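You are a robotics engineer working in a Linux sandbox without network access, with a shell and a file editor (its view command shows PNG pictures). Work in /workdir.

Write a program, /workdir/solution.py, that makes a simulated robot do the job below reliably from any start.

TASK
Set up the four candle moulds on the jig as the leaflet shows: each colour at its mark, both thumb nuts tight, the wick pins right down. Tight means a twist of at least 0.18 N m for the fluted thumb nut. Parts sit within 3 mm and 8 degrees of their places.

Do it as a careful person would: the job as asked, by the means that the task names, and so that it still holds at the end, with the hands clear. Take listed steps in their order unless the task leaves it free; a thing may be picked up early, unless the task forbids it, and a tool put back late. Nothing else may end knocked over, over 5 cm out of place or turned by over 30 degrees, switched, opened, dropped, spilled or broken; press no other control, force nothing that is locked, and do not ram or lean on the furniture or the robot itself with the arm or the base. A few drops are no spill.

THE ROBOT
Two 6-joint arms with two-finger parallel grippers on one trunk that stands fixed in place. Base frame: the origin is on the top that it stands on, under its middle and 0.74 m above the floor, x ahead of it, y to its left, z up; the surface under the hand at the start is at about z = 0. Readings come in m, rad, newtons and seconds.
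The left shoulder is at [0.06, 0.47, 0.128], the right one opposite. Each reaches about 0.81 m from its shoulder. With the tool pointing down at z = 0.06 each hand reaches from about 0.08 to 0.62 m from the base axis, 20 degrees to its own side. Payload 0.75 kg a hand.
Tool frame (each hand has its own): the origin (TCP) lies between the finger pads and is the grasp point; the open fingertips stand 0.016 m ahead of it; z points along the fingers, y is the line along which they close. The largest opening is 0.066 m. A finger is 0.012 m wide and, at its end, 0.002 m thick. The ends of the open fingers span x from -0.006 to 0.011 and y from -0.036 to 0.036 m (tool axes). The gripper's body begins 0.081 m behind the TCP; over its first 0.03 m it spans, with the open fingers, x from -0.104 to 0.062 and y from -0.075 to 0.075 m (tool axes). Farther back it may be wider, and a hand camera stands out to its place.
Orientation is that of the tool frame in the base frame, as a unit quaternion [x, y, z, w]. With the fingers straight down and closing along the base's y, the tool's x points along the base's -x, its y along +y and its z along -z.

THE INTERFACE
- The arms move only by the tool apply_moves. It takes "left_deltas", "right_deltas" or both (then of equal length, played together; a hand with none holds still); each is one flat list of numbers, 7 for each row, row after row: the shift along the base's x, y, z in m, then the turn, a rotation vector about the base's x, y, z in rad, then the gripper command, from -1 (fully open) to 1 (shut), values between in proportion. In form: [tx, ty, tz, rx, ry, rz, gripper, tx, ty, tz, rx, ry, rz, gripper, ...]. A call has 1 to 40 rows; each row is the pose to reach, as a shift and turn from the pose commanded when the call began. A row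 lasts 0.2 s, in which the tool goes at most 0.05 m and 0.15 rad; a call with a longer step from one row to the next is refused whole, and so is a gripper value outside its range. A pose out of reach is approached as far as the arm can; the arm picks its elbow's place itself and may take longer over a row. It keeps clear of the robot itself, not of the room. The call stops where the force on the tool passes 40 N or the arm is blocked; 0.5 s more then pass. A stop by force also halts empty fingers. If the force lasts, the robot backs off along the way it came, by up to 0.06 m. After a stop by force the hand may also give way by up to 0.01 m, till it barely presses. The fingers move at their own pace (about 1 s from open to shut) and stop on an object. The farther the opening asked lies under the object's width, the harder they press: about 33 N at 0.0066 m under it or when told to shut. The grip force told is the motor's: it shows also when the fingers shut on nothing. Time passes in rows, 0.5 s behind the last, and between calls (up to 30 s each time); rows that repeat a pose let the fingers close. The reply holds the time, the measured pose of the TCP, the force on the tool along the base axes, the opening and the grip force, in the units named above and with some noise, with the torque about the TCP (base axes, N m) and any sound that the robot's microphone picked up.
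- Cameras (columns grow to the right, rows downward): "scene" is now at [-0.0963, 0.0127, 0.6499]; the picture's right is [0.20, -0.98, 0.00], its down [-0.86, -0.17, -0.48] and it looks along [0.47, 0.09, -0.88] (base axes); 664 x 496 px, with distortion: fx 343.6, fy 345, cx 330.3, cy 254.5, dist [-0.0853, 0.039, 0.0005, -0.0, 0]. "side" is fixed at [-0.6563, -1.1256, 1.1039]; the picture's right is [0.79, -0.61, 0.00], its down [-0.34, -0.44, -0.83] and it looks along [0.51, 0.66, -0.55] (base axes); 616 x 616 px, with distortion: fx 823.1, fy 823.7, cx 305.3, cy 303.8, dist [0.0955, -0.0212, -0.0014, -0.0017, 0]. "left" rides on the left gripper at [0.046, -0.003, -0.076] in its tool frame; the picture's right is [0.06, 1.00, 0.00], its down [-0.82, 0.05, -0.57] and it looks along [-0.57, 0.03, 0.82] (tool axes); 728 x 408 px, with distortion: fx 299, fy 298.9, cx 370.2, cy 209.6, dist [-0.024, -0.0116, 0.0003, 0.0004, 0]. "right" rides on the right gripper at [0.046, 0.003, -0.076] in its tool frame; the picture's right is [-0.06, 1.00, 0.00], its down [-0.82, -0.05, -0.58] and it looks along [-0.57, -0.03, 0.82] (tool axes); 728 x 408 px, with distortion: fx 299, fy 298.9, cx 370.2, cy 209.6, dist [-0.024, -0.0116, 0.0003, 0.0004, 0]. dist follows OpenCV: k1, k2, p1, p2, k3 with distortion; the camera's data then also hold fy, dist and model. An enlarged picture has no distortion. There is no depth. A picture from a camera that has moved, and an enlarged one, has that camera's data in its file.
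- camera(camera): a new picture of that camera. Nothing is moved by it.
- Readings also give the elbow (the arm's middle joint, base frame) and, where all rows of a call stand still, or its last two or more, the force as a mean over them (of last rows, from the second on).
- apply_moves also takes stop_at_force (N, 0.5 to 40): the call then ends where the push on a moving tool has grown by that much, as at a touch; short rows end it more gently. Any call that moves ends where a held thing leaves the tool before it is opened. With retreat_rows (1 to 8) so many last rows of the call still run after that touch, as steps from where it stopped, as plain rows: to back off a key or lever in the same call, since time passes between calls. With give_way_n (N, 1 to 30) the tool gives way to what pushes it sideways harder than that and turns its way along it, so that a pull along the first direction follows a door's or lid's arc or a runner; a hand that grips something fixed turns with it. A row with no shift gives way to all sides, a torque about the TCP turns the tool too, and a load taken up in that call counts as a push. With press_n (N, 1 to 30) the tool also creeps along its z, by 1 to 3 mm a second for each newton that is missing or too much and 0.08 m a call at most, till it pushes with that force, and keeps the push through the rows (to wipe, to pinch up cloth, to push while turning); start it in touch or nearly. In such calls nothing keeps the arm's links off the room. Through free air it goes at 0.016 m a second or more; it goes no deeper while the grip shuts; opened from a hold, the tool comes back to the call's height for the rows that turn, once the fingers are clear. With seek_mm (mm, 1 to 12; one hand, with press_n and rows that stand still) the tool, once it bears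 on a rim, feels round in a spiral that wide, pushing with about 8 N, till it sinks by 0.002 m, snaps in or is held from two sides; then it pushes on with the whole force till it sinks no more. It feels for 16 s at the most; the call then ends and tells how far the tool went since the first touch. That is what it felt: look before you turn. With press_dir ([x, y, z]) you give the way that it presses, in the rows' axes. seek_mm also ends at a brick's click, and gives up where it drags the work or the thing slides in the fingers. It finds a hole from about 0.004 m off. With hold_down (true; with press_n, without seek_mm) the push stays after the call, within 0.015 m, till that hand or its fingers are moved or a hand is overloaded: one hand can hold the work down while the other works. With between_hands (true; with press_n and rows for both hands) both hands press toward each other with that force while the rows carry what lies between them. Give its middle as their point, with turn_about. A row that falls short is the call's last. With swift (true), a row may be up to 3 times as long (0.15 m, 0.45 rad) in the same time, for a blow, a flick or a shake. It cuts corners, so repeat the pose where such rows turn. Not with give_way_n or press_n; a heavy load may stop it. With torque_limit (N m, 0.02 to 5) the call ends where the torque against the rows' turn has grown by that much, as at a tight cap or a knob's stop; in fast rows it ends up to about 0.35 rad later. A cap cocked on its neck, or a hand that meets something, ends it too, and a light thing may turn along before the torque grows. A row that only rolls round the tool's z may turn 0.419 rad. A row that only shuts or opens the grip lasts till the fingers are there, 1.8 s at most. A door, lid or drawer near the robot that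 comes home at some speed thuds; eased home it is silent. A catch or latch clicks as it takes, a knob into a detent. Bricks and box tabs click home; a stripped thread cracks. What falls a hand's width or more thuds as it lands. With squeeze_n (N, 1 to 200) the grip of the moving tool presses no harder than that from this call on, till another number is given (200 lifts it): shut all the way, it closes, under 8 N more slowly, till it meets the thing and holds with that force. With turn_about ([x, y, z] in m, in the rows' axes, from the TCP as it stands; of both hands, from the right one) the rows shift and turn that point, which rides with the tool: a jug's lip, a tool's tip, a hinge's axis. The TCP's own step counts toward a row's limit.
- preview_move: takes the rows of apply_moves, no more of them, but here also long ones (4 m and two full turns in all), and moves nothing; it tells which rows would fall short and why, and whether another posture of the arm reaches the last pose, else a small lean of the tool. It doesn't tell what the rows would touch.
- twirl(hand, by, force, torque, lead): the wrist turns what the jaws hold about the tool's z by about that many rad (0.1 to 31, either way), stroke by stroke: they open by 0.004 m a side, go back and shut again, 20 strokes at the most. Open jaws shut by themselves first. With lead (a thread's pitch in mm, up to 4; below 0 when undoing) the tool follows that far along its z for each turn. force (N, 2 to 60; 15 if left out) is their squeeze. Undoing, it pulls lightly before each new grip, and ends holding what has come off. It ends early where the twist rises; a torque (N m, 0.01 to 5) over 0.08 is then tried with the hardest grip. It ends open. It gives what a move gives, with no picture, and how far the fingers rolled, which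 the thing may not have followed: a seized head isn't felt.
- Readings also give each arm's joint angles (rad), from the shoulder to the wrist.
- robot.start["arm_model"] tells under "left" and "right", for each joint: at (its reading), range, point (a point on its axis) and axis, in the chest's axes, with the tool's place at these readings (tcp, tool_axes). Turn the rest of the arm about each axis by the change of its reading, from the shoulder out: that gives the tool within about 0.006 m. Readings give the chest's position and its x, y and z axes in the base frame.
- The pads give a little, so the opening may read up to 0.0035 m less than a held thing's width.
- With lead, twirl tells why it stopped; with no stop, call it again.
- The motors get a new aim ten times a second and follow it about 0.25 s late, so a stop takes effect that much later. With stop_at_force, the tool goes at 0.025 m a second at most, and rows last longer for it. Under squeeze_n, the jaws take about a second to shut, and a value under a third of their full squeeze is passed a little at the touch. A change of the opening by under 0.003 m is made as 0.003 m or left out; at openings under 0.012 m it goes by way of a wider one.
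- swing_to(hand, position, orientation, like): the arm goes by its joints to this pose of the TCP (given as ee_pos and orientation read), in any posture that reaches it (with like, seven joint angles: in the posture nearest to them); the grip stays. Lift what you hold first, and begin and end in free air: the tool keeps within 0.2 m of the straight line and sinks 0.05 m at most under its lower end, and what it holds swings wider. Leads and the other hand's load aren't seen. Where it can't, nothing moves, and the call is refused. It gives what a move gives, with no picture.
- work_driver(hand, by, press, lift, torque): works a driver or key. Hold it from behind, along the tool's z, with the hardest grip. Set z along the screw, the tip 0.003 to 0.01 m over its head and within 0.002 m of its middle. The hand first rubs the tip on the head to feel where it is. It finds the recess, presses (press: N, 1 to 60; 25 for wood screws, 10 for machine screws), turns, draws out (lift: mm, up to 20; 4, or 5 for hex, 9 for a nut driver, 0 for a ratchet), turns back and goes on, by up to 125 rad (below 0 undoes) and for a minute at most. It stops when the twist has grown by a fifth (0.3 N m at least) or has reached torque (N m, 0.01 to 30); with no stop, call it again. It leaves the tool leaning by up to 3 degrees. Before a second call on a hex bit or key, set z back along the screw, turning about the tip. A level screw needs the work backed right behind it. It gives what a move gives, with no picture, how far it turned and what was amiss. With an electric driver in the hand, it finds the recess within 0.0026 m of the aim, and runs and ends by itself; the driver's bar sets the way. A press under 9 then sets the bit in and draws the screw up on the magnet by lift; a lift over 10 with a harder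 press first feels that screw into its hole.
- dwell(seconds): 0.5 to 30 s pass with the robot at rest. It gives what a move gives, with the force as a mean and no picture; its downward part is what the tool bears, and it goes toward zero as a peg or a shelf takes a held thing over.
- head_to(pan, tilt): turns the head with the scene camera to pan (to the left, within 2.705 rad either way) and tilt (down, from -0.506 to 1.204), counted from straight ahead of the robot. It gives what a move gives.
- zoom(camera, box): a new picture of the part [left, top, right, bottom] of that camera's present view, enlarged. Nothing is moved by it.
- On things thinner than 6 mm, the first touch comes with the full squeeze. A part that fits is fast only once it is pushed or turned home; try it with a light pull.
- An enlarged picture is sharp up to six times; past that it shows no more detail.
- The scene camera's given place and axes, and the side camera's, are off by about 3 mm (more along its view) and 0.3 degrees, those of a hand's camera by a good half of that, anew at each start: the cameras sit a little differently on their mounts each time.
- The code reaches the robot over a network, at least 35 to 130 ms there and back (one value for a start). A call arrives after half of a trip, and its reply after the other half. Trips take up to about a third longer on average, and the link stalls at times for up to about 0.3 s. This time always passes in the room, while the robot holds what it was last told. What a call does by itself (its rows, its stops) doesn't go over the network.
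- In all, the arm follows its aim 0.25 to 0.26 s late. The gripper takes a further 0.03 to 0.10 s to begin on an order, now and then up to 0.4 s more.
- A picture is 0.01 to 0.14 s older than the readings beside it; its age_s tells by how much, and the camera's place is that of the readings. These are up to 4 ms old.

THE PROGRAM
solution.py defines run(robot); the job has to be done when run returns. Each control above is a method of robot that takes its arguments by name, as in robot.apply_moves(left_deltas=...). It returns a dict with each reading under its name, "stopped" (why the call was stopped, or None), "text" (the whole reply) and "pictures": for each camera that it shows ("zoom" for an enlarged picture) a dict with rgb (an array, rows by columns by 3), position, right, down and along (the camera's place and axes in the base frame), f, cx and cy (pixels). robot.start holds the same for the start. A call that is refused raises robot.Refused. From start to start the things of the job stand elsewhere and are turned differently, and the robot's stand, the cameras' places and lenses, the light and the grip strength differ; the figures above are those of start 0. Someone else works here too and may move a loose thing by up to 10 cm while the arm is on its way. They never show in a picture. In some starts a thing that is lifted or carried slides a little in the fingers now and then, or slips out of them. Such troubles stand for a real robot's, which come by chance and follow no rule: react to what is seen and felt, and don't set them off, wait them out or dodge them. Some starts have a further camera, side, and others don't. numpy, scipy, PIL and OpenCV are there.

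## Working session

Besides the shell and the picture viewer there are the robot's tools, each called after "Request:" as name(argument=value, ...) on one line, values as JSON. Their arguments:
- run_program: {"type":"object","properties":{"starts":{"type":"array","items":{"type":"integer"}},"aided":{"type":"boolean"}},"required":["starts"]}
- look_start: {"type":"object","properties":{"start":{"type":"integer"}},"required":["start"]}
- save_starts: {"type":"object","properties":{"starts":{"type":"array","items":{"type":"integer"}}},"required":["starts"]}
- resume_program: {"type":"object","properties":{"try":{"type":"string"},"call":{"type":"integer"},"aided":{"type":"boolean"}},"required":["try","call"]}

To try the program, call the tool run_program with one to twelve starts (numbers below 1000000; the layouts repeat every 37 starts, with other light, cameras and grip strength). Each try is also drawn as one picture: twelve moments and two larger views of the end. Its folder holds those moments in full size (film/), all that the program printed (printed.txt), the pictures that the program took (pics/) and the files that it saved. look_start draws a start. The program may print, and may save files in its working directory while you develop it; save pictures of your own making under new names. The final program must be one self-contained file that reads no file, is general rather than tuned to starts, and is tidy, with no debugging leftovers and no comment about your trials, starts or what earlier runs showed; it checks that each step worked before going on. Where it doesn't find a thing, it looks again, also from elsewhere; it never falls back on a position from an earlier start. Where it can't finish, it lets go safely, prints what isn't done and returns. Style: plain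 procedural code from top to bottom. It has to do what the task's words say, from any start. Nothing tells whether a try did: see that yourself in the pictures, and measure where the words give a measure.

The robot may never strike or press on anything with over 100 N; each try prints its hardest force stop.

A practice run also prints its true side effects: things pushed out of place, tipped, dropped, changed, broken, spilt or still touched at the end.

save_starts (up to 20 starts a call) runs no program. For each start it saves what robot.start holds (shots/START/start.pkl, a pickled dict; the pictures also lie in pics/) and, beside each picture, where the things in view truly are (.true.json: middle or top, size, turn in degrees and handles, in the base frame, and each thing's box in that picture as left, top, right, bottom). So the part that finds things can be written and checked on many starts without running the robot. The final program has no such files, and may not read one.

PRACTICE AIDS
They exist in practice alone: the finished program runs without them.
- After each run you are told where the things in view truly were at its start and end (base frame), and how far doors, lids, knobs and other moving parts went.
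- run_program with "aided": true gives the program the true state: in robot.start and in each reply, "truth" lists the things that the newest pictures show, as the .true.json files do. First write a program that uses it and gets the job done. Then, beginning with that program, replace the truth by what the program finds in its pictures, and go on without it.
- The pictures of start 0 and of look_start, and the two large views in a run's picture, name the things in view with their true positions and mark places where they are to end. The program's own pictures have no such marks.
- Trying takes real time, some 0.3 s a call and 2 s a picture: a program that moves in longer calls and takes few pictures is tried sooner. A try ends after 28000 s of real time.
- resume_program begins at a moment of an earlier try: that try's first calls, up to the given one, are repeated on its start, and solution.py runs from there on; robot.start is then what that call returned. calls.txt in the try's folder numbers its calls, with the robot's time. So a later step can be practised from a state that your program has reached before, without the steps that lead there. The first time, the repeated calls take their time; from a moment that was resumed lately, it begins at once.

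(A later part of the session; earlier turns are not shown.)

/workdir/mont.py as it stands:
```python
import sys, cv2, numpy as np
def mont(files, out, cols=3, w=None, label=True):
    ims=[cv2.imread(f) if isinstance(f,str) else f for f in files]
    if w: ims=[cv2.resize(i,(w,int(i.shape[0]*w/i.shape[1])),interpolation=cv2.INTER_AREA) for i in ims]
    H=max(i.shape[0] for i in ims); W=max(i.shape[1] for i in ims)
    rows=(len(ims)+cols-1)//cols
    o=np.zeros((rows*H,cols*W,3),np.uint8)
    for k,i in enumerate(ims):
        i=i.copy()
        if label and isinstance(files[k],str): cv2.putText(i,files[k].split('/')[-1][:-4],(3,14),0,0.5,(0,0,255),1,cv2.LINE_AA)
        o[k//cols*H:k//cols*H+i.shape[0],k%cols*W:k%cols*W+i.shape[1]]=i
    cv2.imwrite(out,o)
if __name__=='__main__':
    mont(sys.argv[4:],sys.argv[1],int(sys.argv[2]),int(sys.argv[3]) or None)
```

Request:
run_program(starts=[0,18,12], aided=true)

```text
start 0: the program ran to its end; ended at 60 s after 42 calls; force stops 0; side effects: none; picture: runs/004_start0/film.png
truly, at the start (base frame, m): round mould seal middle [0.285, -0.281, 0.004], turned 40.0 degrees; round mould tube middle [0.304, 0.281, 0.035], turned -120.0 degrees; round centring cap middle [0.062, 0.192, 0.012], turned 61.0 degrees; wick pin middle [0.376, -0.201, 0.058], turned -90.0 degrees; square mould seal middle [0.468, -0.245, 0.004], turned -125.0 degrees; square mould tube middle [0.388, 0.373, 0.035], turned -93.0 degrees; square centring cap middle [0.149, -0.009, 0.012], turned -102.0 degrees; wick pin middle [0.376, -0.241, 0.058], turned -90.0 degrees; hexagonal mould seal middle [0.477, 0.457, 0.004], turned -72.0 degrees; hexagonal mould tube middle [0.117, 0.323, 0.035], turned -162.0 degrees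; hexagonal centring cap middle [0.15, -0.26, 0.012], turned 178.0 degrees; wick pin middle [0.376, -0.281, 0.058], turned -90.0 degrees; octagonal mould seal middle [0.234, 0.487, 0.004], turned 46.0 degrees; octagonal mould tube middle [0.131, 0.086, 0.035], turned 87.0 degrees; octagonal centring cap middle [0.473, -0.366, 0.012], turned -22.0 degrees; wick pin middle [0.376, -0.321, 0.058], turned -90.0 degrees
truly, at the end (base frame, m): round mould seal middle [0.285, -0.281, 0.004], turned 40.0 degrees; round mould tube middle [0.304, 0.281, 0.035], turned -120.0 degrees; round centring cap middle [0.062, 0.192, 0.012], turned 61.0 degrees; wick pin middle [0.376, -0.201, 0.058], turned -90.0 degrees; square mould seal middle [0.468, -0.245, 0.004], turned -125.0 degrees; square mould tube middle [0.388, 0.373, 0.035], turned -93.0 degrees; square centring cap middle [0.149, -0.009, 0.012], turned -102.0 degrees; wick pin middle [0.376, -0.241, 0.058], turned -90.0 degrees; hexagonal mould seal middle [0.477, 0.457, 0.004], turned -72.0 degrees; hexagonal mould tube middle [0.117, 0.323, 0.035], turned -162.0 degrees; hexagonal centring cap middle [0.15, -0.26, 0.012], turned 178.0 degrees; wick pin middle [0.376, -0.281, 0.058], turned -90.0 degrees; octagonal mould seal middle [0.234, 0.487, 0.004], turned 46.0 degrees; octagonal mould tube middle [0.131, 0.086, 0.035], turned 87.0 degrees; octagonal centring cap middle [0.473, -0.366, 0.012], turned -22.0 degrees; wick pin middle [0.376, -0.321, 0.058], turned -90.0 degrees
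[0.246 0.049 0.   ]
time 171.7298309803009 1798447862.3993397

start 18: the program ran to its end; ended at 62 s after 55 calls; force stops 0; side effects: none; picture: runs/004_start18/film.png
truly, at the start (base frame, m): round mould seal middle [0.375, -0.177, 0.004], turned -122.0 degrees; round mould tube middle [0.452, 0.024, 0.035], turned -79.0 degrees; round centring cap middle [0.041, 0.255, 0.012], turned -172.0 degrees; wick pin middle [0.376, -0.251, 0.058], turned -90.0 degrees; square mould seal middle [0.551, -0.321, 0.004], turned 157.0 degrees; square mould tube middle [0.409, 0.142, 0.035], turned -105.0 degrees; square centring cap middle [0.126, 0.077, 0.012], turned -4.0 degrees; wick pin middle [0.376, -0.291, 0.058], turned -90.0 degrees; hexagonal mould seal middle [0.278, 0.305, 0.004], turned -61.0 degrees; hexagonal mould tube middle [0.36, 0.368, 0.035], turned 84.0 degrees; hexagonal centring cap middle [0.468, -0.274, 0.012], turned 142.0 degrees; wick pin middle [0.376, -0.331, 0.058], turned -90.0 degrees; octagonal mould seal middle [0.556, 0.293, 0.004], turned -13.0 degrees; octagonal mould tube middle [0.21, 0.43, 0.035], turned 87.0 degrees; octagonal centring cap middle [0.127, -0.08, 0.012], turned -150.0 degrees; wick pin middle [0.376, -0.371, 0.058], turned -90.0 degrees
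truly, at the end (base frame, m): round mould seal middle [0.375, -0.177, 0.004], turned -122.0 degrees; round mould tube middle [0.452, 0.024, 0.035], turned -79.0 degrees; round centring cap middle [0.041, 0.255, 0.012], turned -172.0 degrees; wick pin middle [0.376, -0.251, 0.058], turned -90.0 degrees; square mould seal middle [0.551, -0.321, 0.004], turned 157.0 degrees; square mould tube middle [0.409, 0.142, 0.035], turned -105.0 degrees; square centring cap middle [0.126, 0.077, 0.012], turned -4.0 degrees; wick pin middle [0.376, -0.291, 0.058], turned -90.0 degrees; hexagonal mould seal middle [0.278, 0.305, 0.004], turned -61.0 degrees; hexagonal mould tube middle [0.36, 0.368, 0.035], turned 84.0 degrees; hexagonal centring cap middle [0.468, -0.274, 0.012], turned 142.0 degrees; wick pin middle [0.376, -0.331, 0.058], turned -90.0 degrees; octagonal mould seal middle [0.556, 0.293, 0.004], turned -13.0 degrees; octagonal mould tube middle [0.21, 0.43, 0.035], turned 87.0 degrees; octagonal centring cap middle [0.127, -0.08, 0.012], turned -150.0 degrees; wick pin middle [0.376, -0.371, 0.058], turned -90.0 degrees
[ 0.246 -0.001  0.   ]
time 190.0864224433899 1798447860.5932567

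start 12: the program ran to its end; ended at 57 s after 55 calls; force stops 0; side effects: none; picture: runs/004_start12/film.png
truly, at the start (base frame, m): round mould seal middle [0.303, -0.402, 0.004], turned 79.0 degrees; round mould tube middle [0.455, 0.118, 0.035], turned 139.0 degrees; round centring cap middle [0.568, 0.323, 0.012], turned 9.0 degrees; wick pin middle [0.426, -0.251, 0.058], turned -90.0 degrees; square mould seal middle [0.155, -0.323, 0.004], turned 45.0 degrees; square mould tube middle [0.345, 0.382, 0.035], turned 107.0 degrees; square centring cap middle [0.366, 0.13, 0.012], turned -1.0 degrees; wick pin middle [0.426, -0.291, 0.058], turned -90.0 degrees; hexagonal mould seal middle [0.127, 0.025, 0.004], turned 20.0 degrees; hexagonal mould tube middle [0.08, 0.261, 0.035], turned -119.0 degrees; hexagonal centring cap middle [0.319, -0.236, 0.012], turned -21.0 degrees; wick pin middle [0.426, -0.331, 0.058], turned -90.0 degrees; octagonal mould seal middle [0.172, 0.218, 0.004], turned -150.0 degrees; octagonal mould tube middle [0.52, 0.016, 0.035], turned 150.0 degrees; octagonal centring cap middle [0.569, -0.355, 0.012], turned 178.0 degrees; wick pin middle [0.426, -0.371, 0.058], turned -90.0 degrees
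truly, at the end (base frame, m): round mould seal middle [0.303, -0.402, 0.004], turned 79.0 degrees; round mould tube middle [0.455, 0.118, 0.035], turned 139.0 degrees; round centring cap middle [0.568, 0.323, 0.012], turned 9.0 degrees; wick pin middle [0.426, -0.251, 0.058], turned -90.0 degrees; square mould seal middle [0.155, -0.323, 0.004], turned 45.0 degrees; square mould tube middle [0.345, 0.382, 0.035], turned 107.0 degrees; square centring cap middle [0.366, 0.13, 0.012], turned -1.0 degrees; wick pin middle [0.426, -0.291, 0.058], turned -90.0 degrees; hexagonal mould seal middle [0.127, 0.025, 0.004], turned 20.0 degrees; hexagonal mould tube middle [0.08, 0.261, 0.035], turned -119.0 degrees; hexagonal centring cap middle [0.319, -0.236, 0.012], turned -21.0 degrees; wick pin middle [0.426, -0.331, 0.058], turned -90.0 degrees; octagonal mould seal middle [0.172, 0.218, 0.004], turned -150.0 degrees; octagonal mould tube middle [0.52, 0.016, 0.035], turned 150.0 degrees; octagonal centring cap middle [0.569, -0.355, 0.012], turned 178.0 degrees; wick pin middle [0.426, -0.371, 0.058], turned -90.0 degrees
[ 0.296 -0.001  0.   ]
time 179.77718591690063 1798447862.7492816
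```

```bash
cd /workdir; ls runs; tail -n 8 runs/00[456]*/printed.txt
```

```text
002_start0
003_start0
004_start0
004_start12
004_start18
==> runs/004_start0/printed.txt <==
[0.246 0.049 0.   ]
time 171.7298309803009 1798447862.3993397

==> runs/004_start12/printed.txt <==
[ 0.296 -0.001  0.   ]
time 179.77718591690063 1798447862.7492816

==> runs/004_start18/printed.txt <==
[ 0.246 -0.001  0.   ]
time 190.0864224433899 1798447860.5932567
```

```bash
cd /workdir; ls runs/004_start18/pics | grep png | tr '\n' ' '; P=runs/004_start18/pics; F=($(ls $P/*zoom.png)); python3 mont.py pics/a.png 3 0 ${F[@]:3:6}; python3 mont.py pics/b.png 3 0 ${F[@]:9:7}
```

```text
000_left.png 000_right.png 000_scene.png 000_side.png 004_scene.png 005_zoom.png 006_zoom.png 007_zoom.png 008_zoom.png 009_zoom.png 010_zoom.png 011_zoom.png 012_zoom.png 013_zoom.png 014_zoom.png 015_zoom.png 016_zoom.png 017_zoom.png 018_zoom.png 019_zoom.png 020_zoom.png 023_left.png 025_left.png 027_left.png 030_left.png 034_left.png 036_left.png 039_left.png 041_left.png 045_right.png 047_right.png 050_right.png 052_right.png 056_right.png 058_right.png 061_right.png 063_right.png 
```

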